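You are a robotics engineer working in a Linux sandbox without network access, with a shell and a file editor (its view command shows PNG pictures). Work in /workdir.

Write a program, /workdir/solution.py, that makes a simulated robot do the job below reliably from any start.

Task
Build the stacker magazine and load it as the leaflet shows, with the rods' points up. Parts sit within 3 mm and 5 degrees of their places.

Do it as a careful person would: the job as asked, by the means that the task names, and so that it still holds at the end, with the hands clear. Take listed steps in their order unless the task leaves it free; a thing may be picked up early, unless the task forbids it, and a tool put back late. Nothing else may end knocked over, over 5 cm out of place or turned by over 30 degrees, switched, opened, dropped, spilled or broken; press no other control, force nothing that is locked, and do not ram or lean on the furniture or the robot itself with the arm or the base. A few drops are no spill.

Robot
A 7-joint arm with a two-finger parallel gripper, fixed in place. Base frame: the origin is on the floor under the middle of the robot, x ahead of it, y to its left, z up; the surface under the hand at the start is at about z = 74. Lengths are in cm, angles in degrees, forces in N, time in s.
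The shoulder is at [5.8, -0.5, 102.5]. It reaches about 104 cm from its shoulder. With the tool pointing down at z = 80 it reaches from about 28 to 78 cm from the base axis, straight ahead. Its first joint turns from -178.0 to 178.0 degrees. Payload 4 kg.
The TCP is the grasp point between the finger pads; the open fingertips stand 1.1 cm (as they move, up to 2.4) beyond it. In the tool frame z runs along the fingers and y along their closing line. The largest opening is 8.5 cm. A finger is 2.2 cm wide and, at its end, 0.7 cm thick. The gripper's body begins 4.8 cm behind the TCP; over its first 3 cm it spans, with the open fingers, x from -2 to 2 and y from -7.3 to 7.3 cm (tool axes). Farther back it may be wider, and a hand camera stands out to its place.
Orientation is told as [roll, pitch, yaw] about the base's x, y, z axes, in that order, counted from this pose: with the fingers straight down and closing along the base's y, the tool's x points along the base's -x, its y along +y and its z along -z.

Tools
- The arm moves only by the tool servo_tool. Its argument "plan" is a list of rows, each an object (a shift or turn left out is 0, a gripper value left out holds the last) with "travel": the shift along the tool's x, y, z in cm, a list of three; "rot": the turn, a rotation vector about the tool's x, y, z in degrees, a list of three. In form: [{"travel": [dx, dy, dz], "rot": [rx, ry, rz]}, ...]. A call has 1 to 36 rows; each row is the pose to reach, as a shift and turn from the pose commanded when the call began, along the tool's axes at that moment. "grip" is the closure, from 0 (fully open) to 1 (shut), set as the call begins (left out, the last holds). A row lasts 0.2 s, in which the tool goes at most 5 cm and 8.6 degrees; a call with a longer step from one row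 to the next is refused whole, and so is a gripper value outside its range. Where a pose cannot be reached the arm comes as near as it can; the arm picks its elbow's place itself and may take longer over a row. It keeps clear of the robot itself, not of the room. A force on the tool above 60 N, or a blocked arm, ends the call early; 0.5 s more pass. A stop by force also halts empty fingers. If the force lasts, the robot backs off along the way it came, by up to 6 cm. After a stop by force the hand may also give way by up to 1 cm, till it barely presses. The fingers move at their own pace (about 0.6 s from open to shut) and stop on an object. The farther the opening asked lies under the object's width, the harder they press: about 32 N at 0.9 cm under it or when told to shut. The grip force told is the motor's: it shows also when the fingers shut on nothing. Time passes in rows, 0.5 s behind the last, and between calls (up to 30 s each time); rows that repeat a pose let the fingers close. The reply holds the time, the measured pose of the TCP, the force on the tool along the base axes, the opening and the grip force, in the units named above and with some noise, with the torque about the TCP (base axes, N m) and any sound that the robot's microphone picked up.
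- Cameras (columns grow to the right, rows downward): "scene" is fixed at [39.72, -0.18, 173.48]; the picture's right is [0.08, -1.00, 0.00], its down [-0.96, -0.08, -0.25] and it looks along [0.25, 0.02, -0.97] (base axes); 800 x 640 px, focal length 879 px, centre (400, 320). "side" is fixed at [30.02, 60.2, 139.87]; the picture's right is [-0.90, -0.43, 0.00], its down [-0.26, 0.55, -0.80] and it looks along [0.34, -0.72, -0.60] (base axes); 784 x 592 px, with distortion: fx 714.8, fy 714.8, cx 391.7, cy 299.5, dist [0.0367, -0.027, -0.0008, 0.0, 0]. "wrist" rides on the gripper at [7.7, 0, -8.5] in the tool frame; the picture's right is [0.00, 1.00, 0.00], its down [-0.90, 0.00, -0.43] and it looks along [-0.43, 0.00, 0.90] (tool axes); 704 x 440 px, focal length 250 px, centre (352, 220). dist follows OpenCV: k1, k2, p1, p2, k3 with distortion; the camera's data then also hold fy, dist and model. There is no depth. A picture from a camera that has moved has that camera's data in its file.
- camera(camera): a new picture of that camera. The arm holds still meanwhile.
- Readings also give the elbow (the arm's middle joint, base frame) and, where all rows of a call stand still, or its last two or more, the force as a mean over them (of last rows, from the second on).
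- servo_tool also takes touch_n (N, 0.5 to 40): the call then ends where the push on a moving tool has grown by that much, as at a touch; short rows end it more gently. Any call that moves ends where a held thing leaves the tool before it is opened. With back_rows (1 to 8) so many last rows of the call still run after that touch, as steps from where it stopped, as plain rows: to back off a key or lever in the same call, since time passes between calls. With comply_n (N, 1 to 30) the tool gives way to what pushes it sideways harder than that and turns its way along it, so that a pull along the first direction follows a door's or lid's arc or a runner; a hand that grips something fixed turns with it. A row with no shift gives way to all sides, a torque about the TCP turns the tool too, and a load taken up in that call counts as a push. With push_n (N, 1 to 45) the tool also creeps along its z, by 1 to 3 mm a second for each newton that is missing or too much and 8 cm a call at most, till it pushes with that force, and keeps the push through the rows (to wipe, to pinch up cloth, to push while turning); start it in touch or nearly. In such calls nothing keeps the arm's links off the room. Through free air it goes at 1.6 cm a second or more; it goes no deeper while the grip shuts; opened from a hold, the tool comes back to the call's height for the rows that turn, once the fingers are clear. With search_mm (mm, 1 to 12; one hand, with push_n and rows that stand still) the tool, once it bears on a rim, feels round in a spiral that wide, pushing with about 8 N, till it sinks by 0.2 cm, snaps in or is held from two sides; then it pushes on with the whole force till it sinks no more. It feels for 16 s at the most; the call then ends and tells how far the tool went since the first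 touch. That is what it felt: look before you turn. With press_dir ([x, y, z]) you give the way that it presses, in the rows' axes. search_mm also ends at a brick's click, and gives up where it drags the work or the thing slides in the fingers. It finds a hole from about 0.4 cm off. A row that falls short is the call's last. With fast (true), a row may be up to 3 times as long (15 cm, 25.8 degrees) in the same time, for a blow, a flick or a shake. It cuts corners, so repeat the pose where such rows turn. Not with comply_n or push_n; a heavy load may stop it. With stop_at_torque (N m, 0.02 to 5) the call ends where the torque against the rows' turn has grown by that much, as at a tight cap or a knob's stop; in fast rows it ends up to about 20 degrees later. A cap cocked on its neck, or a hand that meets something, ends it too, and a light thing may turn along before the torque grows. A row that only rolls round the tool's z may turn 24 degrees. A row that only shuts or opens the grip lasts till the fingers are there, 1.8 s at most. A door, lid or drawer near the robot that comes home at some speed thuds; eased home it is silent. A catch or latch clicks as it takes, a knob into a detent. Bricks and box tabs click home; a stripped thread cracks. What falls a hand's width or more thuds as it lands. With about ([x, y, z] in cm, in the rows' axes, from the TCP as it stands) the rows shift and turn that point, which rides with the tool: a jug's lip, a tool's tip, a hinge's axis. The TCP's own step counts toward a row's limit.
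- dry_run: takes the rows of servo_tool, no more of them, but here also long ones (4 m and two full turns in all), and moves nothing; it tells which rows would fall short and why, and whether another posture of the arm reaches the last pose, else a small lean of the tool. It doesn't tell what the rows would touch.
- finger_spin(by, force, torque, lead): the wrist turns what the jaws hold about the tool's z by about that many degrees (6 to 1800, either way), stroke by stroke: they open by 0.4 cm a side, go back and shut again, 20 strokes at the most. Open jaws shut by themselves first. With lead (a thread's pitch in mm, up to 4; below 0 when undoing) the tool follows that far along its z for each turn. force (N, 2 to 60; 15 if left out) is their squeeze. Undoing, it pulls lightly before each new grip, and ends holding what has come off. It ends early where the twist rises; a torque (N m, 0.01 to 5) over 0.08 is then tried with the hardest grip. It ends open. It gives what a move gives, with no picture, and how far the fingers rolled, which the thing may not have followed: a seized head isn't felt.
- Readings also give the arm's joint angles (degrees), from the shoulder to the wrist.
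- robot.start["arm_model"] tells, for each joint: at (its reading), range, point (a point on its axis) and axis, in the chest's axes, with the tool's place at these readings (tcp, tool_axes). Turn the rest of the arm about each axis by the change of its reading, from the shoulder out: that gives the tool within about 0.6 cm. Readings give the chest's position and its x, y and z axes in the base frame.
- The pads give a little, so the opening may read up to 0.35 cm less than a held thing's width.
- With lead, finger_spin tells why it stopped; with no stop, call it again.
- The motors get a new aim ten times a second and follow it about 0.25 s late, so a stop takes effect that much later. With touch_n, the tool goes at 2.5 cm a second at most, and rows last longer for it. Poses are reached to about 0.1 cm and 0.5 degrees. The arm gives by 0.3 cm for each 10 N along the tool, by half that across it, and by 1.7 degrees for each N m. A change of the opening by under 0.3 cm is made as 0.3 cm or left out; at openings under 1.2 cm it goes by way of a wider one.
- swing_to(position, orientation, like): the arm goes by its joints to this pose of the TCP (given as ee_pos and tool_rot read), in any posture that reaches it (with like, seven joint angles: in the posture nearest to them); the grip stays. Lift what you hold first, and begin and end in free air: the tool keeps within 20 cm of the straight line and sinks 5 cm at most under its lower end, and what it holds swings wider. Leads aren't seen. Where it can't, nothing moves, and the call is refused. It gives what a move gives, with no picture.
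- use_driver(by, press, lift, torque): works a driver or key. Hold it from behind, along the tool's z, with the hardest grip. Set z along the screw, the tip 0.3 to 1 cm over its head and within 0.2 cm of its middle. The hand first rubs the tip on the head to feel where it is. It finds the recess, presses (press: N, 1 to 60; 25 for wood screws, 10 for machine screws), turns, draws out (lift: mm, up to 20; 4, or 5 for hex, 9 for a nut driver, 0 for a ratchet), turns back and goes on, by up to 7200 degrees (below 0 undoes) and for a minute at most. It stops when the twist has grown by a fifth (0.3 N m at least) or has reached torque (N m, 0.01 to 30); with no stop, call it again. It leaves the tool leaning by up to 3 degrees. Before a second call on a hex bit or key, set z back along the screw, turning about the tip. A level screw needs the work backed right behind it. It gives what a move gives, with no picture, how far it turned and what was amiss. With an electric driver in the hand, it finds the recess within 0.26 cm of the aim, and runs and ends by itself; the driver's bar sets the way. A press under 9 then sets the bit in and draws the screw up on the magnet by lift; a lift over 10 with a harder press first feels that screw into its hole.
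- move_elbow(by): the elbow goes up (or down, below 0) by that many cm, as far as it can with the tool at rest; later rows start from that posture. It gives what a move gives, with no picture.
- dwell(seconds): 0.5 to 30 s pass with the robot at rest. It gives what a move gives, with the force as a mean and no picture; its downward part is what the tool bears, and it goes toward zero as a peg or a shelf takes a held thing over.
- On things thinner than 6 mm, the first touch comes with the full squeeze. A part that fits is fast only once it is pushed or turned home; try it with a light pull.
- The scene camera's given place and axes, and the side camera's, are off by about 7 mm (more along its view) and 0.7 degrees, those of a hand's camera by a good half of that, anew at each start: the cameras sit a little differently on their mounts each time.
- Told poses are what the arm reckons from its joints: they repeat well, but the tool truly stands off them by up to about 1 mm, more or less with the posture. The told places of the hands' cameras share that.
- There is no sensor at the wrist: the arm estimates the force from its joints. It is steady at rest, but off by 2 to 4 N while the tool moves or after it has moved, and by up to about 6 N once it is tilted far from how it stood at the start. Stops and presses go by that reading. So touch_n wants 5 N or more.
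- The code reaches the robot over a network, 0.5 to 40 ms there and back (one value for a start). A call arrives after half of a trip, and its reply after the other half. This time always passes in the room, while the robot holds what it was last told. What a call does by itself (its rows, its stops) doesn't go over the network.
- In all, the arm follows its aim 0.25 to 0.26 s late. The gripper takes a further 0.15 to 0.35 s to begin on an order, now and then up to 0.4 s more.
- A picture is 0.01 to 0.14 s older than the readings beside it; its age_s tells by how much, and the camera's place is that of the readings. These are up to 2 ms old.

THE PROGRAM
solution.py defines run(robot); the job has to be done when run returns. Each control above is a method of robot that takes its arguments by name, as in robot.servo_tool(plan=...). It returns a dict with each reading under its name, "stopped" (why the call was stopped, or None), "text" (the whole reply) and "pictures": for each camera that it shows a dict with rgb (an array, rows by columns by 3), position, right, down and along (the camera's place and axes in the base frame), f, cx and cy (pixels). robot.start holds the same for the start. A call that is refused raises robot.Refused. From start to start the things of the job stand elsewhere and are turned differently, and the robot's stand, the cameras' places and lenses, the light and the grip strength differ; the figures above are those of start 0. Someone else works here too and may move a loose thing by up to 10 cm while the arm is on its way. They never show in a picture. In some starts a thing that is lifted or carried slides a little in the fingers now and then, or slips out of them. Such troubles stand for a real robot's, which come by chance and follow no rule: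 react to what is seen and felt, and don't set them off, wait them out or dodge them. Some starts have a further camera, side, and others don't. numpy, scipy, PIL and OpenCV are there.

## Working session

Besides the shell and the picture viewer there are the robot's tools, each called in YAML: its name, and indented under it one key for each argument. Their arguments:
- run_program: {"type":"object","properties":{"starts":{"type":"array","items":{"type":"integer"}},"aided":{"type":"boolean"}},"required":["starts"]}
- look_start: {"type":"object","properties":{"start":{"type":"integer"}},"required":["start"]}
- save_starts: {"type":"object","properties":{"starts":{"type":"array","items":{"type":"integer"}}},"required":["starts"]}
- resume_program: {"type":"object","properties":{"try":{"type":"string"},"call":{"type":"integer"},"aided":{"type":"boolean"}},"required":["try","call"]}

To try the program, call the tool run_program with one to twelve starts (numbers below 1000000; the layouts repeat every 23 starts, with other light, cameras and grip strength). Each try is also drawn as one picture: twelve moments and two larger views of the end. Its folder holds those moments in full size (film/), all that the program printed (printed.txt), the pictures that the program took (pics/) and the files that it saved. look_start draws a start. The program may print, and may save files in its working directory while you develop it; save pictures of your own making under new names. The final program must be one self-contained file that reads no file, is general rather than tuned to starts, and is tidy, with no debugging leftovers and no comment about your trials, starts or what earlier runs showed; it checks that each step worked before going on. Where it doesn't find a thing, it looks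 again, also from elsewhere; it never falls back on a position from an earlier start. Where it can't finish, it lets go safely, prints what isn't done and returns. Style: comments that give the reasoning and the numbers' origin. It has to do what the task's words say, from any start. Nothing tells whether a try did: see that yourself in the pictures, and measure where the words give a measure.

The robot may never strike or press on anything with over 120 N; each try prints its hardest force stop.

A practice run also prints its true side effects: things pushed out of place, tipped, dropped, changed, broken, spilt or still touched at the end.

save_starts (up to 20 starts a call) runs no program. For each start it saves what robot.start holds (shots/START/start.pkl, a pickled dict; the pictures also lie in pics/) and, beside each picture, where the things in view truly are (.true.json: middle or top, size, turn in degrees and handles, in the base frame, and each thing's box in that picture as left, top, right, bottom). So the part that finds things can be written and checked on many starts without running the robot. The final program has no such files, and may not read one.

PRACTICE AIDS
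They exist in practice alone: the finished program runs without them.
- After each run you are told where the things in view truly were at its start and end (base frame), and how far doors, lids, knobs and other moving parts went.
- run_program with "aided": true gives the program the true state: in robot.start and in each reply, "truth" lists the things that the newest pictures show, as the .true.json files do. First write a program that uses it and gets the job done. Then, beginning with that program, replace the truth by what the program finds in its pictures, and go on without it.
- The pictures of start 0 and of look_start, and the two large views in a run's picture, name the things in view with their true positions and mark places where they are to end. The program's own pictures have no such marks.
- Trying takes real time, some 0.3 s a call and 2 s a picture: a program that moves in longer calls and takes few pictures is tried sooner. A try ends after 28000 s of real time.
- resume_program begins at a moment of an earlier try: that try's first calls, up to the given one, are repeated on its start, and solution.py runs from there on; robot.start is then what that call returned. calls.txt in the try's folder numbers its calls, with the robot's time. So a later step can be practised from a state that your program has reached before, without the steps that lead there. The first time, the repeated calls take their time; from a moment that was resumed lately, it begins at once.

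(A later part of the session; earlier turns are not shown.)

run_program:
  starts: [4002,4003,4004,4005,4006,4007,4008,4009,4010,4011,4012,4013]

```text
start 4002: the program ran to its end; ended at 629 s after 358 calls; force stops 0; side effects: none; picture: runs/045_start4002/film.png
truly, at the start (base frame, cm): guide rod middle [70.4, 25.8, 78.9], turned -93.0 degrees; guide rod middle [70.1, 21.2, 78.9], turned -93.0 degrees; guide rod middle [69.9, 16.6, 78.9], turned -93.0 degrees; guide rod middle [75.2, 25.5, 78.9], turned -93.0 degrees; guide rod middle [74.9, 20.9, 78.9], turned -93.0 degrees; guide rod middle [74.7, 16.3, 78.9], turned -93.0 degrees; lift plate middle [53.6, -17.0, 74.4], turned -176.0 degrees; sawn slug middle [75.6, 5.0, 75.0], turned 140.0 degrees; sawn slug middle [75.6, -6.4, 75.0], turned -113.0 degrees; spacer disc middle [76.8, -13.9, 75.6], turned -94.0 degrees; sawn slug middle [41.9, 1.2, 75.0], turned -76.0 degrees; sawn slug middle [51.5, -27.2, 75.0], turned 27.0 degrees; spacer disc middle [76.1, -22.3, 75.6], turned -94.0 degrees; plate rest middle [52.5, 0.0, 74.6], turned -90.0 degrees
truly, at the end (base frame, cm): guide rod middle [66.3, -5.2, 79.1], turned -90.0 degrees; guide rod middle [66.3, 0.0, 79.1], turned -91.0 degrees; guide rod middle [66.3, 5.2, 79.1], turned -135.0 degrees; guide rod middle [62.7, -5.2, 79.1], turned -105.0 degrees; guide rod middle [62.7, 0.0, 79.1], turned -95.0 degrees; guide rod middle [62.7, 5.2, 79.1], turned -135.0 degrees; lift plate middle [64.5, 0.0, 77.0], turned 90.0 degrees; sawn slug middle [64.6, 2.6, 81.2], turned -130.0 degrees; sawn slug middle [64.6, -2.5, 81.2], turned 157.0 degrees; spacer disc middle [64.5, 2.7, 79.8], turned -22.0 degrees; sawn slug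 middle [64.5, 2.6, 78.4], turned 14.0 degrees; sawn slug middle [64.5, -2.6, 78.4], turned -50.0 degrees; spacer disc middle [64.6, -2.6, 79.8], turned -139.0 degrees; magazine base middle [64.5, 0.0, 75.3], turned -90.0 degrees; plate rest middle [52.5, 0.0, 74.6], turned -90.0 degrees; pad rest middle [76.4, -18.1, 74.6], turned -94.0 degrees
[192] the slug slipped out of the fingers; looking again
[357] The magazine is built and loaded.

start 4003: the program ran to its end; ended at 504 s after 278 calls; force stops 0; side effects: none; picture: runs/045_start4003/film.png
truly, at the start (base frame, cm): guide rod middle [59.0, 36.0, 78.9], turned -101.0 degrees; guide rod middle [58.1, 31.5, 78.9], turned -101.0 degrees; guide rod middle [57.2, 27.0, 78.9], turned -101.0 degrees; guide rod middle [63.7, 35.1, 78.9], turned -101.0 degrees; guide rod middle [62.8, 30.6, 78.9], turned -101.0 degrees; guide rod middle [61.9, 26.1, 78.9], turned -101.0 degrees; lift plate middle [72.2, 2.9, 74.4], turned -78.0 degrees; sawn slug middle [42.4, -13.8, 75.0], turned -49.0 degrees; sawn slug middle [41.6, -25.6, 75.0], turned 93.0 degrees; spacer disc middle [60.9, -18.7, 75.6], turned -101.0 degrees; sawn slug middle [51.5, -15.3, 75.0], turned 45.0 degrees; sawn slug middle [72.8, -18.6, 75.0], turned 24.0 degrees; spacer disc middle [59.3, -27.0, 75.6], turned -101.0 degrees; plate rest middle [47.5, 5.0, 74.6], turned -90.0 degrees; magazine base middle [59.5, 5.0, 75.3], turned -90.0 degrees; rod block middle [60.4, 31.1, 75.5], turned -101.0 degrees
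truly, at the end (base frame, cm): guide rod middle [57.7, 10.3, 79.1], turned -120.0 degrees; guide rod middle [61.3, 5.0, 79.1], turned -90.0 degrees; guide rod middle [61.3, 10.3, 79.1], turned -120.0 degrees; guide rod middle [57.7, -0.2, 79.1], turned -135.0 degrees; guide rod middle [57.7, 5.0, 79.1], turned -150.0 degrees; guide rod middle [61.3, -0.2, 79.1], turned 165.0 degrees; lift plate middle [59.5, 5.1, 77.0], turned 90.0 degrees; sawn slug middle [59.5, 7.8, 78.4], turned 56.0 degrees; sawn slug middle [59.6, 2.4, 78.4], turned -147.0 degrees; spacer disc middle [59.5, 7.8, 79.8], turned 49.0 degrees; sawn slug middle [59.5, 7.6, 81.2], turned 150.0 degrees; sawn slug middle [59.5, 2.4, 81.2], turned 130.0 degrees; spacer disc middle [59.6, 2.5, 79.8], turned 49.0 degrees; magazine base middle [59.5, 5.0, 75.3], turned -90.0 degrees; plate rest middle [47.5, 5.0, 74.6], turned -90.0 degrees; pad rest middle [60.1, -22.8, 74.6], turned -101.0 degrees
[277] The magazine is built and loaded.

start 4004: the program ran to its end; ended at 567 s after 315 calls; force stops 0; side effects: none; picture: runs/045_start4004/film.png
truly, at the start (base frame, cm): guide rod middle [59.0, 36.0, 78.9], turned -122.0 degrees; guide rod middle [56.6, 32.1, 78.9], turned -122.0 degrees; guide rod middle [54.1, 28.2, 78.9], turned -122.0 degrees; guide rod middle [63.1, 33.5, 78.9], turned -122.0 degrees; guide rod middle [60.6, 29.6, 78.9], turned -122.0 degrees; guide rod middle [58.2, 25.7, 78.9], turned -122.0 degrees; lift plate middle [41.0, 7.0, 75.6], turned -97.0 degrees; sawn slug middle [40.4, -11.6, 75.0], turned 46.0 degrees; sawn slug middle [51.7, -12.5, 75.0], turned -56.0 degrees; spacer disc middle [63.1, -5.9, 75.6], turned -97.0 degrees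; sawn slug middle [38.9, -24.3, 75.0], turned -172.0 degrees; sawn slug middle [57.8, -28.6, 75.0], turned -119.0 degrees; spacer disc middle [62.1, -14.2, 75.6], turned -97.0 degrees; rod block middle [58.6, 30.9, 75.5], turned -122.0 degrees
truly, at the end (base frame, cm): guide rod middle [52.7, 10.0, 79.1], turned -134.0 degrees; guide rod middle [56.3, 4.8, 79.1], turned -90.0 degrees; guide rod middle [56.3, 15.3, 79.1], turned -120.0 degrees; guide rod middle [52.7, 4.8, 79.1], turned -150.0 degrees; guide rod middle [52.7, 15.3, 79.1], turned -135.0 degrees; guide rod middle [56.3, 10.0, 79.1], turned -105.0 degrees; lift plate middle [54.5, 10.0, 77.0], turned -90.0 degrees; sawn slug middle [54.5, 12.6, 78.4], turned 151.0 degrees; sawn slug middle [54.5, 12.8, 81.2], turned 50.0 degrees; spacer disc middle [54.5, 12.7, 79.8], turned -37.0 degrees; sawn slug middle [54.5, 7.4, 78.4], turned -52.0 degrees; sawn slug middle [54.5, 7.5, 81.2], turned 1.0 degrees; spacer disc middle [54.5, 7.4, 79.8], turned 38.0 degrees; magazine base middle [54.5, 10.0, 75.3], turned -90.0 degrees; plate rest middle [41.0, 7.0, 74.6], turned -97.0 degrees; rod block middle [58.6, 30.9, 75.5], turned -122.0 degrees
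[261] the fingers did not shut on the slug; looking again
[314] The magazine is built and loaded.

start 4005: the program ran to its end; ended at 536 s after 296 calls; force stops 0; side effects: none; picture: runs/045_start4005/film.png
truly, at the start (base frame, cm): guide rod middle [56.9, 29.2, 78.9], turned -77.0 degrees; guide rod middle [57.9, 24.7, 78.9], turned -77.0 degrees; guide rod middle [59.0, 20.2, 78.9], turned -77.0 degrees; guide rod middle [61.6, 30.3, 78.9], turned -77.0 degrees; guide rod middle [62.6, 25.8, 78.9], turned -77.0 degrees; guide rod middle [63.7, 21.3, 78.9], turned -77.0 degrees; lift plate middle [63.9, 4.5, 75.6], turned -96.0 degrees; sawn slug middle [53.2, 10.5, 75.0], turned -81.0 degrees; sawn slug middle [65.5, -12.8, 75.0], turned -8.0 degrees; spacer disc middle [77.5, -12.9, 75.6], turned -110.0 degrees; sawn slug middle [87.1, -20.6, 75.0], turned 134.0 degrees; sawn slug middle [65.2, -25.5, 75.0], turned 105.0 degrees; spacer disc middle [74.7, -20.7, 75.6], turned -110.0 degrees; magazine base middle [74.5, 5.0, 75.3], turned -90.0 degrees
truly, at the end (base frame, cm): guide rod middle [76.3, -0.2, 79.1], turned -70.0 degrees; guide rod middle [76.3, 5.1, 79.1], turned -119.0 degrees; guide rod middle [76.3, 10.2, 79.1], turned -120.0 degrees; guide rod middle [72.7, -0.2, 79.1], turned -105.0 degrees; guide rod middle [72.7, 5.1, 79.1], turned -150.0 degrees; guide rod middle [72.7, 10.2, 79.1], turned -135.0 degrees; lift plate middle [74.5, 5.1, 77.0], turned -90.0 degrees; sawn slug middle [74.5, 7.6, 78.4], turned -6.0 degrees; sawn slug middle [74.5, 2.6, 78.4], turned 97.0 degrees; spacer disc middle [74.6, 2.4, 79.8], turned -35.0 degrees; sawn slug middle [74.5, 2.3, 81.2], turned -121.0 degrees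; sawn slug middle [74.6, 7.6, 81.2], turned -140.0 degrees; spacer disc middle [74.5, 7.6, 79.8], turned 24.0 degrees; magazine base middle [74.5, 5.0, 75.3], turned -90.0 degrees; plate rest middle [63.9, 4.5, 74.6], turned -96.0 degrees; pad rest middle [76.1, -16.8, 74.6], turned -110.0 degrees
[72] the rod slipped out of the fingers; looking again
[295] The magazine is built and loaded.

start 4006: the program ran to its end; ended at 496 s after 273 calls; force stops 0; side effects: none; picture: runs/045_start4006/film.png
truly, at the start (base frame, cm): guide rod middle [49.3, 23.6, 78.9], turned -53.0 degrees; guide rod middle [52.1, 19.9, 78.9], turned -53.0 degrees; guide rod middle [54.9, 16.2, 78.9], turned -53.0 degrees; guide rod middle [53.2, 26.4, 78.9], turned -53.0 degrees; guide rod middle [55.9, 22.8, 78.9], turned -53.0 degrees; guide rod middle [58.7, 19.1, 78.9], turned -53.0 degrees; lift plate middle [50.5, 0.5, 75.1], turned -122.0 degrees; sawn slug middle [60.3, -16.3, 75.0], turned 42.0 degrees; sawn slug middle [78.1, -2.7, 75.0], turned 56.0 degrees; spacer disc middle [72.1, -16.4, 75.6], turned -62.0 degrees; sawn slug middle [45.9, -28.4, 75.0], turned 64.0 degrees; sawn slug middle [50.5, -19.4, 75.0], turned -108.0 degrees; spacer disc middle [76.1, -23.8, 75.6], turned -62.0 degrees; rod block middle [54.0, 21.3, 75.5], turned -53.0 degrees; plate rest middle [52.5, 0.0, 74.6], turned -90.0 degrees
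truly, at the end (base frame, cm): guide rod middle [66.3, 5.2, 79.1], turned -44.0 degrees; guide rod middle [66.3, 0.0, 79.1], turned -90.0 degrees; guide rod middle [66.3, -5.2, 79.1], turned -120.0 degrees; guide rod middle [62.7, 5.2, 79.1], turned -30.0 degrees; guide rod middle [62.7, 0.0, 79.1], turned -30.0 degrees; guide rod middle [62.7, -5.2, 79.1], turned -77.0 degrees; lift plate middle [64.5, 0.0, 77.0], turned 90.0 degrees; sawn slug middle [64.6, 2.6, 81.2], turned 177.0 degrees; sawn slug middle [64.6, -2.6, 81.2], turned -34.0 degrees; spacer disc middle [64.5, 2.7, 79.8], turned 40.0 degrees; sawn slug middle [64.5, -2.6, 78.4], turned 4.0 degrees; sawn slug middle [64.6, 2.6, 78.4], turned 12.0 degrees; spacer disc middle [64.6, -2.6, 79.8], turned -141.0 degrees; magazine base middle [64.5, 0.0, 75.3], turned -90.0 degrees; plate rest middle [52.5, 0.0, 74.6], turned -90.0 degrees; pad rest middle [74.1, -20.1, 74.6], turned -62.0 degrees
[272] The magazine is built and loaded.

start 4007: the program ran to its end; ended at 825 s after 440 calls; force stops 0; side effects: none; picture: runs/045_start4007/film.png
truly, at the start (base frame, cm): guide rod middle [48.1, 39.6, 78.9], turned -98.0 degrees; guide rod middle [47.5, 35.0, 78.9], turned -98.0 degrees; guide rod middle [46.9, 30.5, 78.9], turned -98.0 degrees; guide rod middle [52.9, 38.9, 78.9], turned -98.0 degrees; guide rod middle [52.2, 34.4, 78.9], turned -98.0 degrees; guide rod middle [51.6, 29.8, 78.9], turned -98.0 degrees; lift plate middle [46.0, 10.7, 75.6], turned -79.0 degrees; sawn slug middle [46.4, -7.3, 75.0], turned -175.0 degrees; sawn slug middle [52.5, -31.2, 75.0], turned 10.0 degrees; spacer disc middle [65.5, -11.3, 75.6], turned -94.0 degrees; sawn slug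 middle [56.3, -8.7, 75.0], turned -163.0 degrees; sawn slug middle [49.4, -19.3, 75.0], turned 62.0 degrees; spacer disc middle [65.0, -19.6, 75.6], turned -94.0 degrees; rod block middle [49.9, 34.7, 75.5], turned -98.0 degrees
truly, at the end (base frame, cm): guide rod middle [57.7, 10.0, 79.1], turned -102.0 degrees; guide rod middle [61.3, 10.0, 79.1], turned -89.0 degrees; guide rod middle [61.3, 15.2, 79.1], turned -115.0 degrees; guide rod middle [57.7, 4.8, 79.1], turned -135.0 degrees; guide rod middle [57.7, 15.2, 79.1], turned -135.0 degrees; guide rod middle [61.3, 4.8, 79.1], turned -105.0 degrees; lift plate middle [59.5, 10.0, 77.0], turned -90.0 degrees; sawn slug middle [59.5, 12.6, 78.4], turned -70.0 degrees; sawn slug middle [59.6, 7.4, 81.2], turned 130.0 degrees; spacer disc middle [59.5, 12.7, 79.8], turned 39.0 degrees; sawn slug middle [59.5, 12.6, 81.2], turned -57.0 degrees; sawn slug middle [59.5, 7.4, 78.4], turned -175.0 degrees; spacer disc middle [59.5, 7.5, 79.8], turned 41.0 degrees; magazine base middle [59.5, 10.0, 75.3], turned -90.0 degrees; plate rest middle [45.9, 10.7, 74.6], turned -79.0 degrees; leaflet middle [86.2, 8.4, 87.3], turned -71.0 degrees
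[158] the rod is not found in its place; looking again
[370] the slug slipped out of the fingers; looking again
[439] The magazine is built and loaded.

start 4008: the program ran to its end; ended at 561 s after 314 calls; force stops 0; side effects: none; picture: runs/045_start4008/film.png
truly, at the start (base frame, cm): guide rod middle [62.7, 36.5, 78.9], turned -89.0 degrees; guide rod middle [62.7, 31.9, 78.9], turned -89.0 degrees; guide rod middle [62.8, 27.3, 78.9], turned -89.0 degrees; guide rod middle [67.4, 36.6, 78.9], turned -89.0 degrees; guide rod middle [67.5, 32.0, 78.9], turned -89.0 degrees; guide rod middle [67.6, 27.4, 78.9], turned -89.0 degrees; lift plate middle [55.9, 10.8, 75.6], turned 85.0 degrees; sawn slug middle [81.4, 5.4, 75.0], turned -96.0 degrees; sawn slug middle [83.4, 18.0, 75.0], turned -66.0 degrees; spacer disc middle [71.2, -11.4, 75.6], turned -98.0 degrees; sawn slug middle [55.5, -13.4, 75.0], turned -72.0 degrees; sawn slug middle [82.9, -11.6, 75.0], turned -110.0 degrees; spacer disc middle [70.0, -19.7, 75.6], turned -98.0 degrees; pad rest middle [70.6, -15.5, 74.6], turned -98.0 degrees; plate rest middle [57.5, 10.0, 74.6], turned -90.0 degrees; magazine base middle [69.5, 10.0, 75.3], turned -90.0 degrees
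truly, at the end (base frame, cm): guide rod middle [71.3, 4.8, 79.1], turned -75.0 degrees; guide rod middle [71.3, 10.0, 79.1], turned -90.0 degrees; guide rod middle [71.3, 15.2, 79.1], turned -120.0 degrees; guide rod middle [67.7, 4.8, 79.1], turned -90.0 degrees; guide rod middle [67.7, 10.0, 79.1], turned -105.0 degrees; guide rod middle [67.7, 15.2, 79.1], turned -135.0 degrees; lift plate middle [69.5, 10.0, 77.0], turned 90.0 degrees; sawn slug middle [69.5, 7.4, 78.4], turned 7.0 degrees; sawn slug middle [69.5, 7.3, 81.2], turned 9.0 degrees; spacer disc middle [69.5, 12.6, 79.8], turned -38.0 degrees; sawn slug middle [69.5, 12.6, 78.4], turned 34.0 degrees; sawn slug middle [69.6, 12.6, 81.2], turned -6.0 degrees; spacer disc middle [69.5, 7.5, 79.8], turned 52.0 degrees; magazine base middle [69.5, 10.0, 75.3], turned -90.0 degrees; plate rest middle [57.5, 10.0, 74.6], turned -90.0 degrees; pad rest middle [70.6, -15.5, 74.6], turned -98.0 degrees
[313] The magazine is built and loaded.

start 4009: the program ran to its end; ended at 764 s after 436 calls; force stops 0; side effects: none; picture: runs/045_start4009/film.png
truly, at the start (base frame, cm): guide rod middle [59.8, 36.7, 78.9], turned -89.0 degrees; guide rod middle [59.9, 32.1, 78.9], turned -89.0 degrees; guide rod middle [59.9, 27.5, 78.9], turned -89.0 degrees; guide rod middle [64.6, 36.7, 78.9], turned -89.0 degrees; guide rod middle [64.7, 32.1, 78.9], turned -89.0 degrees; guide rod middle [64.7, 27.5, 78.9], turned -89.0 degrees; lift plate middle [54.6, 12.3, 75.2], turned 53.0 degrees; sawn slug middle [53.2, -3.1, 75.0], turned -15.0 degrees; sawn slug middle [81.9, 13.4, 75.0], turned 83.0 degrees; spacer disc middle [76.5, -10.0, 75.6], turned -62.0 degrees; sawn slug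 middle [65.8, -11.5, 75.0], turned -83.0 degrees; sawn slug middle [60.5, -27.2, 75.0], turned 45.0 degrees; spacer disc middle [80.4, -17.4, 75.6], turned -62.0 degrees; plate rest middle [57.0, 9.9, 74.6], turned -91.0 degrees; magazine base middle [69.5, 10.0, 75.3], turned -90.0 degrees
truly, at the end (base frame, cm): guide rod middle [67.7, 15.2, 79.1], turned -105.0 degrees; guide rod middle [71.3, 10.0, 79.1], turned -90.0 degrees; guide rod middle [71.3, 15.2, 79.1], turned -120.0 degrees; guide rod middle [67.7, 4.8, 79.1], turned -94.0 degrees; guide rod middle [67.7, 10.0, 79.1], turned -150.0 degrees; guide rod middle [71.3, 4.8, 79.1], turned -105.0 degrees; lift plate middle [69.5, 10.0, 77.0], turned 90.0 degrees; sawn slug middle [69.5, 12.7, 78.4], turned 60.0 degrees; sawn slug middle [69.5, 7.4, 81.2], turned 172.0 degrees; spacer disc middle [69.5, 12.7, 79.8], turned 43.0 degrees; sawn slug middle [69.5, 7.4, 78.4], turned 22.0 degrees; sawn slug middle [69.5, 12.7, 81.2], turned 166.0 degrees; spacer disc middle [69.5, 7.5, 79.8], turned 42.0 degrees; magazine base middle [69.5, 10.0, 75.3], turned -90.0 degrees; plate rest middle [57.0, 9.9, 74.6], turned -91.0 degrees; rod block middle [62.3, 32.1, 75.5], turned -89.0 degrees
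[133] the rod slipped out of the fingers; looking again
[355] the slug slipped out of the fingers; looking again
[435] The magazine is built and loaded.

start 4010: the program ran to its end; ended at 617 s after 343 calls; force stops 0; side effects: none; picture: runs/045_start4010/film.png
truly, at the start (base frame, cm): guide rod middle [46.1, 26.2, 78.9], turned -79.0 degrees; guide rod middle [47.0, 21.7, 78.9], turned -79.0 degrees; guide rod middle [47.9, 17.2, 78.9], turned -79.0 degrees; guide rod middle [50.9, 27.1, 78.9], turned -79.0 degrees; guide rod middle [51.7, 22.6, 78.9], turned -79.0 degrees; guide rod middle [52.6, 18.1, 78.9], turned -79.0 degrees; lift plate middle [44.2, -5.2, 74.4], turned 93.0 degrees; sawn slug middle [54.8, -32.8, 75.0], turned -20.0 degrees; sawn slug middle [79.4, 3.3, 75.0], turned -111.0 degrees; spacer disc middle [76.5, -15.5, 75.6], turned -85.0 degrees; sawn slug middle [85.0, -25.6, 75.0], turned 25.0 degrees; sawn slug middle [53.6, -15.6, 75.0], turned 139.0 degrees; spacer disc middle [77.2, -23.9, 75.6], turned -85.0 degrees; plate rest middle [52.5, 0.0, 74.6], turned -90.0 degrees; magazine base middle [64.5, 0.0, 75.3], turned -90.0 degrees; pad rest middle [76.9, -19.7, 74.6], turned -85.0 degrees
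truly, at the end (base frame, cm): guide rod middle [66.3, -5.2, 79.1], turned -150.0 degrees; guide rod middle [66.3, 0.0, 79.1], turned -179.0 degrees; guide rod middle [66.3, 5.2, 79.1], turned -138.0 degrees; guide rod middle [62.7, -5.2, 79.1], turned -105.0 degrees; guide rod middle [62.7, 0.0, 79.1], turned -150.0 degrees; guide rod middle [62.7, 5.3, 79.1], turned -151.0 degrees; lift plate middle [64.5, 0.1, 77.0], turned -90.0 degrees; sawn slug middle [64.4, -2.6, 78.4], turned -82.0 degrees; sawn slug middle [64.6, 2.6, 81.2], turned -21.0 degrees; spacer disc middle [64.5, 2.7, 79.8], turned 51.0 degrees; sawn slug middle [64.5, -2.6, 81.2], turned -51.0 degrees; sawn slug middle [64.5, 2.7, 78.4], turned -116.0 degrees; spacer disc middle [64.6, -2.6, 79.8], turned -146.0 degrees; magazine base middle [64.5, 0.0, 75.3], turned -90.0 degrees; plate rest middle [52.5, 0.0, 74.6], turned -90.0 degrees; pad rest middle [76.9, -19.7, 74.6], turned -86.0 degrees
[155] the lift plate slipped out of the fingers; looking again
[342] The magazine is built and loaded.

start 4011: the program ran to its end; ended at 506 s after 276 calls; force stops 0; side effects: none; picture: runs/045_start4011/film.png
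truly, at the start (base frame, cm): guide rod middle [54.5, 40.7, 78.9], turned -72.0 degrees; guide rod middle [55.9, 36.3, 78.9], turned -72.0 degrees; guide rod middle [57.4, 31.9, 78.9], turned -72.0 degrees; guide rod middle [59.1, 42.1, 78.9], turned -72.0 degrees; guide rod middle [60.5, 37.8, 78.9], turned -72.0 degrees; guide rod middle [61.9, 33.4, 78.9], turned -72.0 degrees; lift plate middle [49.2, 11.3, 75.6], turned -89.0 degrees; sawn slug middle [71.4, 13.0, 75.0], turned 77.0 degrees; sawn slug middle [41.0, 13.7, 75.0], turned 110.0 degrees; spacer disc middle [54.8, -6.8, 75.6], turned -100.0 degrees; sawn slug middle [77.0, -10.7, 75.0], turned -34.0 degrees; sawn slug middle [44.2, -11.7, 75.0], turned -77.0 degrees; spacer disc middle [53.4, -15.1, 75.6], turned -100.0 degrees; rod block middle [58.2, 37.0, 75.5], turned -72.0 degrees; plate rest middle [49.2, 11.3, 74.6], turned -89.0 degrees
truly, at the end (base frame, cm): guide rod middle [61.3, 4.8, 79.1], turned -60.0 degrees; guide rod middle [61.3, 10.0, 79.1], turned -90.0 degrees; guide rod middle [61.3, 15.2, 79.1], turned -120.0 degrees; guide rod middle [57.7, 4.8, 79.1], turned -105.0 degrees; guide rod middle [57.7, 10.0, 79.1], turned -150.0 degrees; guide rod middle [57.7, 15.2, 79.1], turned -134.0 degrees; lift plate middle [59.5, 10.0, 77.0], turned -90.0 degrees; sawn slug middle [59.5, 12.6, 81.2], turned 157.0 degrees; sawn slug middle [59.5, 12.7, 78.4], turned -175.0 degrees; spacer disc middle [59.6, 12.6, 79.8], turned 50.0 degrees; sawn slug middle [59.5, 7.5, 81.2], turned 56.0 degrees; sawn slug middle [59.6, 7.5, 78.4], turned 27.0 degrees; spacer disc middle [59.5, 7.4, 79.8], turned 50.0 degrees; magazine base middle [59.5, 10.0, 75.3], turned -90.0 degrees; plate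 rest middle [49.2, 11.3, 74.6], turned -89.0 degrees; pad rest middle [54.1, -11.0, 74.6], turned -100.0 degrees
[275] The magazine is built and loaded.

start 4012: the program ran to its end; ended at 777 s after 415 calls; force stops 0; side effects: none; picture: runs/045_start4012/film.png
truly, at the start (base frame, cm): guide rod middle [65.6, 35.5, 78.9], turned -59.0 degrees; guide rod middle [68.0, 31.6, 78.9], turned -59.0 degrees; guide rod middle [70.4, 27.6, 78.9], turned -59.0 degrees; guide rod middle [69.7, 38.0, 78.9], turned -59.0 degrees; guide rod middle [72.1, 34.1, 78.9], turned -59.0 degrees; guide rod middle [74.5, 30.1, 78.9], turned -59.0 degrees; lift plate middle [54.4, 0.8, 75.6], turned -93.0 degrees; sawn slug middle [53.0, 21.3, 75.0], turned -42.0 degrees; sawn slug middle [77.6, 5.7, 75.0], turned -43.0 degrees; spacer disc middle [70.9, -10.5, 75.6], turned -69.0 degrees; sawn slug middle [44.0, 4.9, 75.0], turned -78.0 degrees; sawn slug middle [60.1, -14.9, 75.0], turned -179.0 degrees; spacer disc middle [73.9, -18.3, 75.6], turned -69.0 degrees; pad rest middle [72.4, -14.4, 74.6], turned -69.0 degrees; magazine base middle [64.5, 10.0, 75.3], turned -90.0 degrees
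truly, at the end (base frame, cm): guide rod middle [66.3, 15.2, 79.1], turned -17.0 degrees; guide rod middle [66.3, 10.0, 79.1], turned -30.0 degrees; guide rod middle [66.3, 4.8, 79.1], turned -45.0 degrees; guide rod middle [62.7, 15.2, 79.1], turned 161.0 degrees; guide rod middle [62.7, 10.0, 79.1], turned -48.0 degrees; guide rod middle [62.7, 4.8, 79.1], turned -75.0 degrees; lift plate middle [64.5, 10.0, 77.0], turned -90.0 degrees; sawn slug middle [64.5, 7.4, 78.4], turned 22.0 degrees; sawn slug middle [64.5, 7.4, 81.2], turned 48.0 degrees; spacer disc middle [64.5, 12.6, 79.8], turned 51.0 degrees; sawn slug middle [64.5, 12.5, 78.4], turned 12.0 degrees; sawn slug middle [64.5, 12.6, 81.2], turned -73.0 degrees; spacer disc middle [64.5, 7.4, 79.8], turned 39.0 degrees; magazine base middle [64.5, 10.0, 75.3], turned -90.0 degrees; plate rest middle [54.4, 0.8, 74.6], turned -93.0 degrees; pad rest middle [72.4, -14.4, 74.6], turned -69.0 degrees
[136] the rod is not found in its place; looking again
[342] the spacer disc slipped out of the fingers; looking again
[414] The magazine is built and loaded.

start 4013: the program ran to its end; ended at 499 s after 280 calls; force stops 0; side effects: none; picture: runs/045_start4013/film.png
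truly, at the start (base frame, cm): guide rod middle [45.6, 39.5, 78.9], turned -84.0 degrees; guide rod middle [46.0, 34.9, 78.9], turned -84.0 degrees; guide rod middle [46.5, 30.3, 78.9], turned -84.0 degrees; guide rod middle [50.4, 40.0, 78.9], turned -84.0 degrees; guide rod middle [50.8, 35.4, 78.9], turned -84.0 degrees; guide rod middle [51.3, 30.8, 78.9], turned -84.0 degrees; lift plate middle [39.2, 4.6, 75.4], turned -80.0 degrees; sawn slug middle [40.4, -10.2, 75.0], turned 98.0 degrees; sawn slug middle [70.4, 3.4, 75.0], turned 158.0 degrees; spacer disc middle [52.9, -7.2, 75.6], turned -120.0 degrees; sawn slug middle [68.4, -10.1, 75.0], turned 123.0 degrees; sawn slug middle [55.1, -26.7, 75.0], turned 159.0 degrees; spacer disc middle [48.7, -14.5, 75.6], turned -120.0 degrees; rod block middle [48.4, 35.1, 75.5], turned -84.0 degrees; plate rest middle [42.5, 10.0, 74.6], turned -90.0 degrees; magazine base middle [54.5, 10.0, 75.3], turned -90.0 degrees
truly, at the end (base frame, cm): guide rod middle [52.7, 15.2, 79.1], turned -106.0 degrees; guide rod middle [56.3, 10.0, 79.1], turned -91.0 degrees; guide rod middle [56.3, 15.2, 79.1], turned -120.0 degrees; guide rod middle [52.7, 4.8, 79.1], turned -121.0 degrees; guide rod middle [52.7, 10.0, 79.1], turned -149.0 degrees; guide rod middle [56.3, 4.8, 79.1], turned -105.0 degrees; lift plate middle [54.5, 10.0, 77.0], turned -90.0 degrees; sawn slug middle [54.5, 12.6, 78.4], turned -157.0 degrees; sawn slug middle [54.5, 7.5, 81.2], turned -96.0 degrees; spacer disc middle [54.5, 7.4, 79.8], turned -60.0 degrees; sawn slug middle [54.5, 12.8, 81.2], turned -131.0 degrees; sawn slug middle [54.5, 7.3, 78.4], turned -81.0 degrees; spacer disc middle [54.5, 12.7, 79.8], turned -45.0 degrees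; magazine base middle [54.5, 10.0, 75.3], turned -90.0 degrees; plate rest middle [42.5, 10.0, 74.6], turned -90.0 degrees; pad rest middle [50.8, -10.8, 74.6], turned -120.0 degrees
[279] The magazine is built and loaded.
```

```bash
cd /workdir; ls; ls src; wc -l src/*; python tmp/sum.py 045 | head -80
```

```text
__pycache__
build.sh
pics
runs
shots
solution.py
src
start0
tmp
a_geometry.py
b_vision.py
c_arm.py
d_planning.py
e_bench.py
f_job.py
z_dev.py
  249 src/a_geometry.py
  420 src/b_vision.py
  156 src/c_arm.py
  111 src/d_planning.py
  228 src/e_bench.py
  544 src/f_job.py
   94 src/z_dev.py
 1802 total
045_start4002 maxF 6 [192] STOP stopped in row 4: the held thing left the tool; the commanded pose is now the measured one; [192] PRINT the slug slipped out of the fingers; looking again; [211] settle slug@[2.6 0.  2.8]h0l0.0 -> False ; [266] set_aside  -> None ; [357] PRINT The magazine is built and loaded.; cpu 27.1
045_start4003 maxF 6 [277] PRINT The magazine is built and loaded.; cpu 21.2
045_start4004 maxF 5 [261] PRINT the fingers did not shut on the slug; looking again; [280] settle slug@[2.6 0.  5.6]h0l0.0 -> False ; [314] PRINT The magazine is built and loaded.; cpu 26.2
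045_start4005 maxF 5 [72] STOP stopped in row 3: the held thing left the tool; the commanded pose is now the measured one; [72] PRINT the rod slipped out of the fingers; looking again; [87] settle rod@[5.2 1.8 6.8]h0l0.0 -> False ; [295] PRINT The magazine is built and loaded.; cpu 28.0
045_start4006 maxF 6 [272] PRINT The magazine is built and loaded.; cpu 22.1
045_start4007 maxF 13 [151] insert calls 36 ; [158] settle rod@[ 0.  -1.8  6.8]h0l0.0 -> False ; [158] PRINT the rod is not found in its place; looking again; [173] settle rod@[ 0.  -1.8  6.8]h0l0.0 -> False ; [180] bluntness  -> -0.28 ; [180] examine fallen rod@[52.35 10.19 76.74]h5l28.8 -> None ; [187] nudge fallen rod@[54.1  10.33 77.7 ]h5l28.8 -> None ; [193] bluntness  -> -1.24 ; [193] examine fallen rod@[52.17 10.44 76.82]h8l27.9 -> None ; [204] set_aside  -> None ; [211] bluntness  -> 0.22 ; [211] examine fallen rod@[69.88  6.41 75.21]h-89l0.0 -> None ; [223] set_aside  -> None ; [230] bluntness  -> 0.21 ; [230] examine laid-out rod@[69.88  1.99 75.21]h-90l0.0 -> None ; [370] STOP stopped in row 5: the held thing left the tool; the commanded pose is now the measured one; [370] PRINT the slug slipped out of the fingers; looking again; [387] settle slug@[-2.6  0.   5.6]h0l0.0 -> False ; [439] PRINT The magazine is built and loaded.; cpu 97.5
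045_start4008 maxF 4 [201] set_aside  -> None ; [313] PRINT The magazine is built and loaded.; cpu 24.4
045_start4009 maxF 5 [133] PRINT the rod slipped out of the fingers; looking again; [149] settle rod@[ 5.2 -1.8  6.8]h0l0.0 -> False ; [240] set_aside  -> None ; [289] set_aside  -> None ; [355] STOP stopped in row 5: the held thing left the tool; the commanded pose is now the measured one; [355] PRINT the slug slipped out of the fingers; looking again; [373] settle slug@[2.6 0.  5.6]h0l0.0 -> False ; [401] settle slug@[2.6 0.  5.6]h0l0.0 -> False ; [435] PRINT The magazine is built and loaded.; cpu 37.6
045_start4010 maxF 5 [155] STOP stopped in row 5: the held thing left the tool; the commanded pose is now the measured one; [155] PRINT the lift plate slipped out of the fingers; looking again; [175] settle lift plate@[0.  0.  0.8]h0l0.0 -> False ; [252] set_aside  -> None ; [342] PRINT The magazine is built and loaded.; cpu 27.5
045_start4011 maxF 6 [275] PRINT The magazine is built and loaded.; cpu 23.4
045_start4012 maxF 8 [129] insert calls 35 ; [136] settle rod@[-5.2 -1.8  6.8]h0l0.0 -> False ; [136] PRINT the rod is not found in its place; looking again; [151] settle rod@[-5.2 -1.8  6.8]h0l0.0 -> False ; [158] bluntness  -> -0.23 ; [158] examine fallen rod@[60.52 15.03 77.8 ]h11l0.0 -> None ; [170] set_aside  -> None ; [177] bluntness  -> -0.25 ; [177] examine fallen rod@[58.23 27.95 75.2 ]h151l0.0 -> None ; [190] set_aside  -> None ; [197] bluntness  -> 0.16 ; [197] examine laid-out rod@[58.12 29.74 75.2 ]h-61l0.0 -> None ; [342] STOP stopped in row 17: the held thing left the tool; the commanded pose is now the measured one; [342] PRINT the spacer disc slipped out of the fingers; looking again; [414] PRINT The magazine is built and loaded.; cpu 82.0
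045_start4013 maxF 6 [279] PRINT The magazine is built and loaded.; cpu 22.0
```

```bash
cd /workdir; grep -n "" runs/045_start4007/log.txt | sed -n '1,5p'; awk '/\[10[5-9]\]|\[1[1-5][0-9]\]/' runs/045_start4007/log.txt | cut -c1-220 | head -90
```

```text
1:[  0    0] unwind  -> None [53.0, 15.3, -1.7, 82.6, 0.5, 82.1, 125.3]
2:[  9   14] calibrate  -> ([ 7.53 -0.2  -8.64]h90l25.3, base@[60.25 10.53 76.59]h-90l0.0, 1.00) 
3:[ 24   41] feel_height [60.25 10.53 76.59] -> 76.61 
4:[ 24   41] calibrate  -> ([ 7.99  0.35 -8.68]h90l25.2, base@[59.52 10.01 76.61]h-90l0.0, 1.00) 
5:[ 24   41] take_stock  -> None 6 slots [0, 0, 0, 0]()
```

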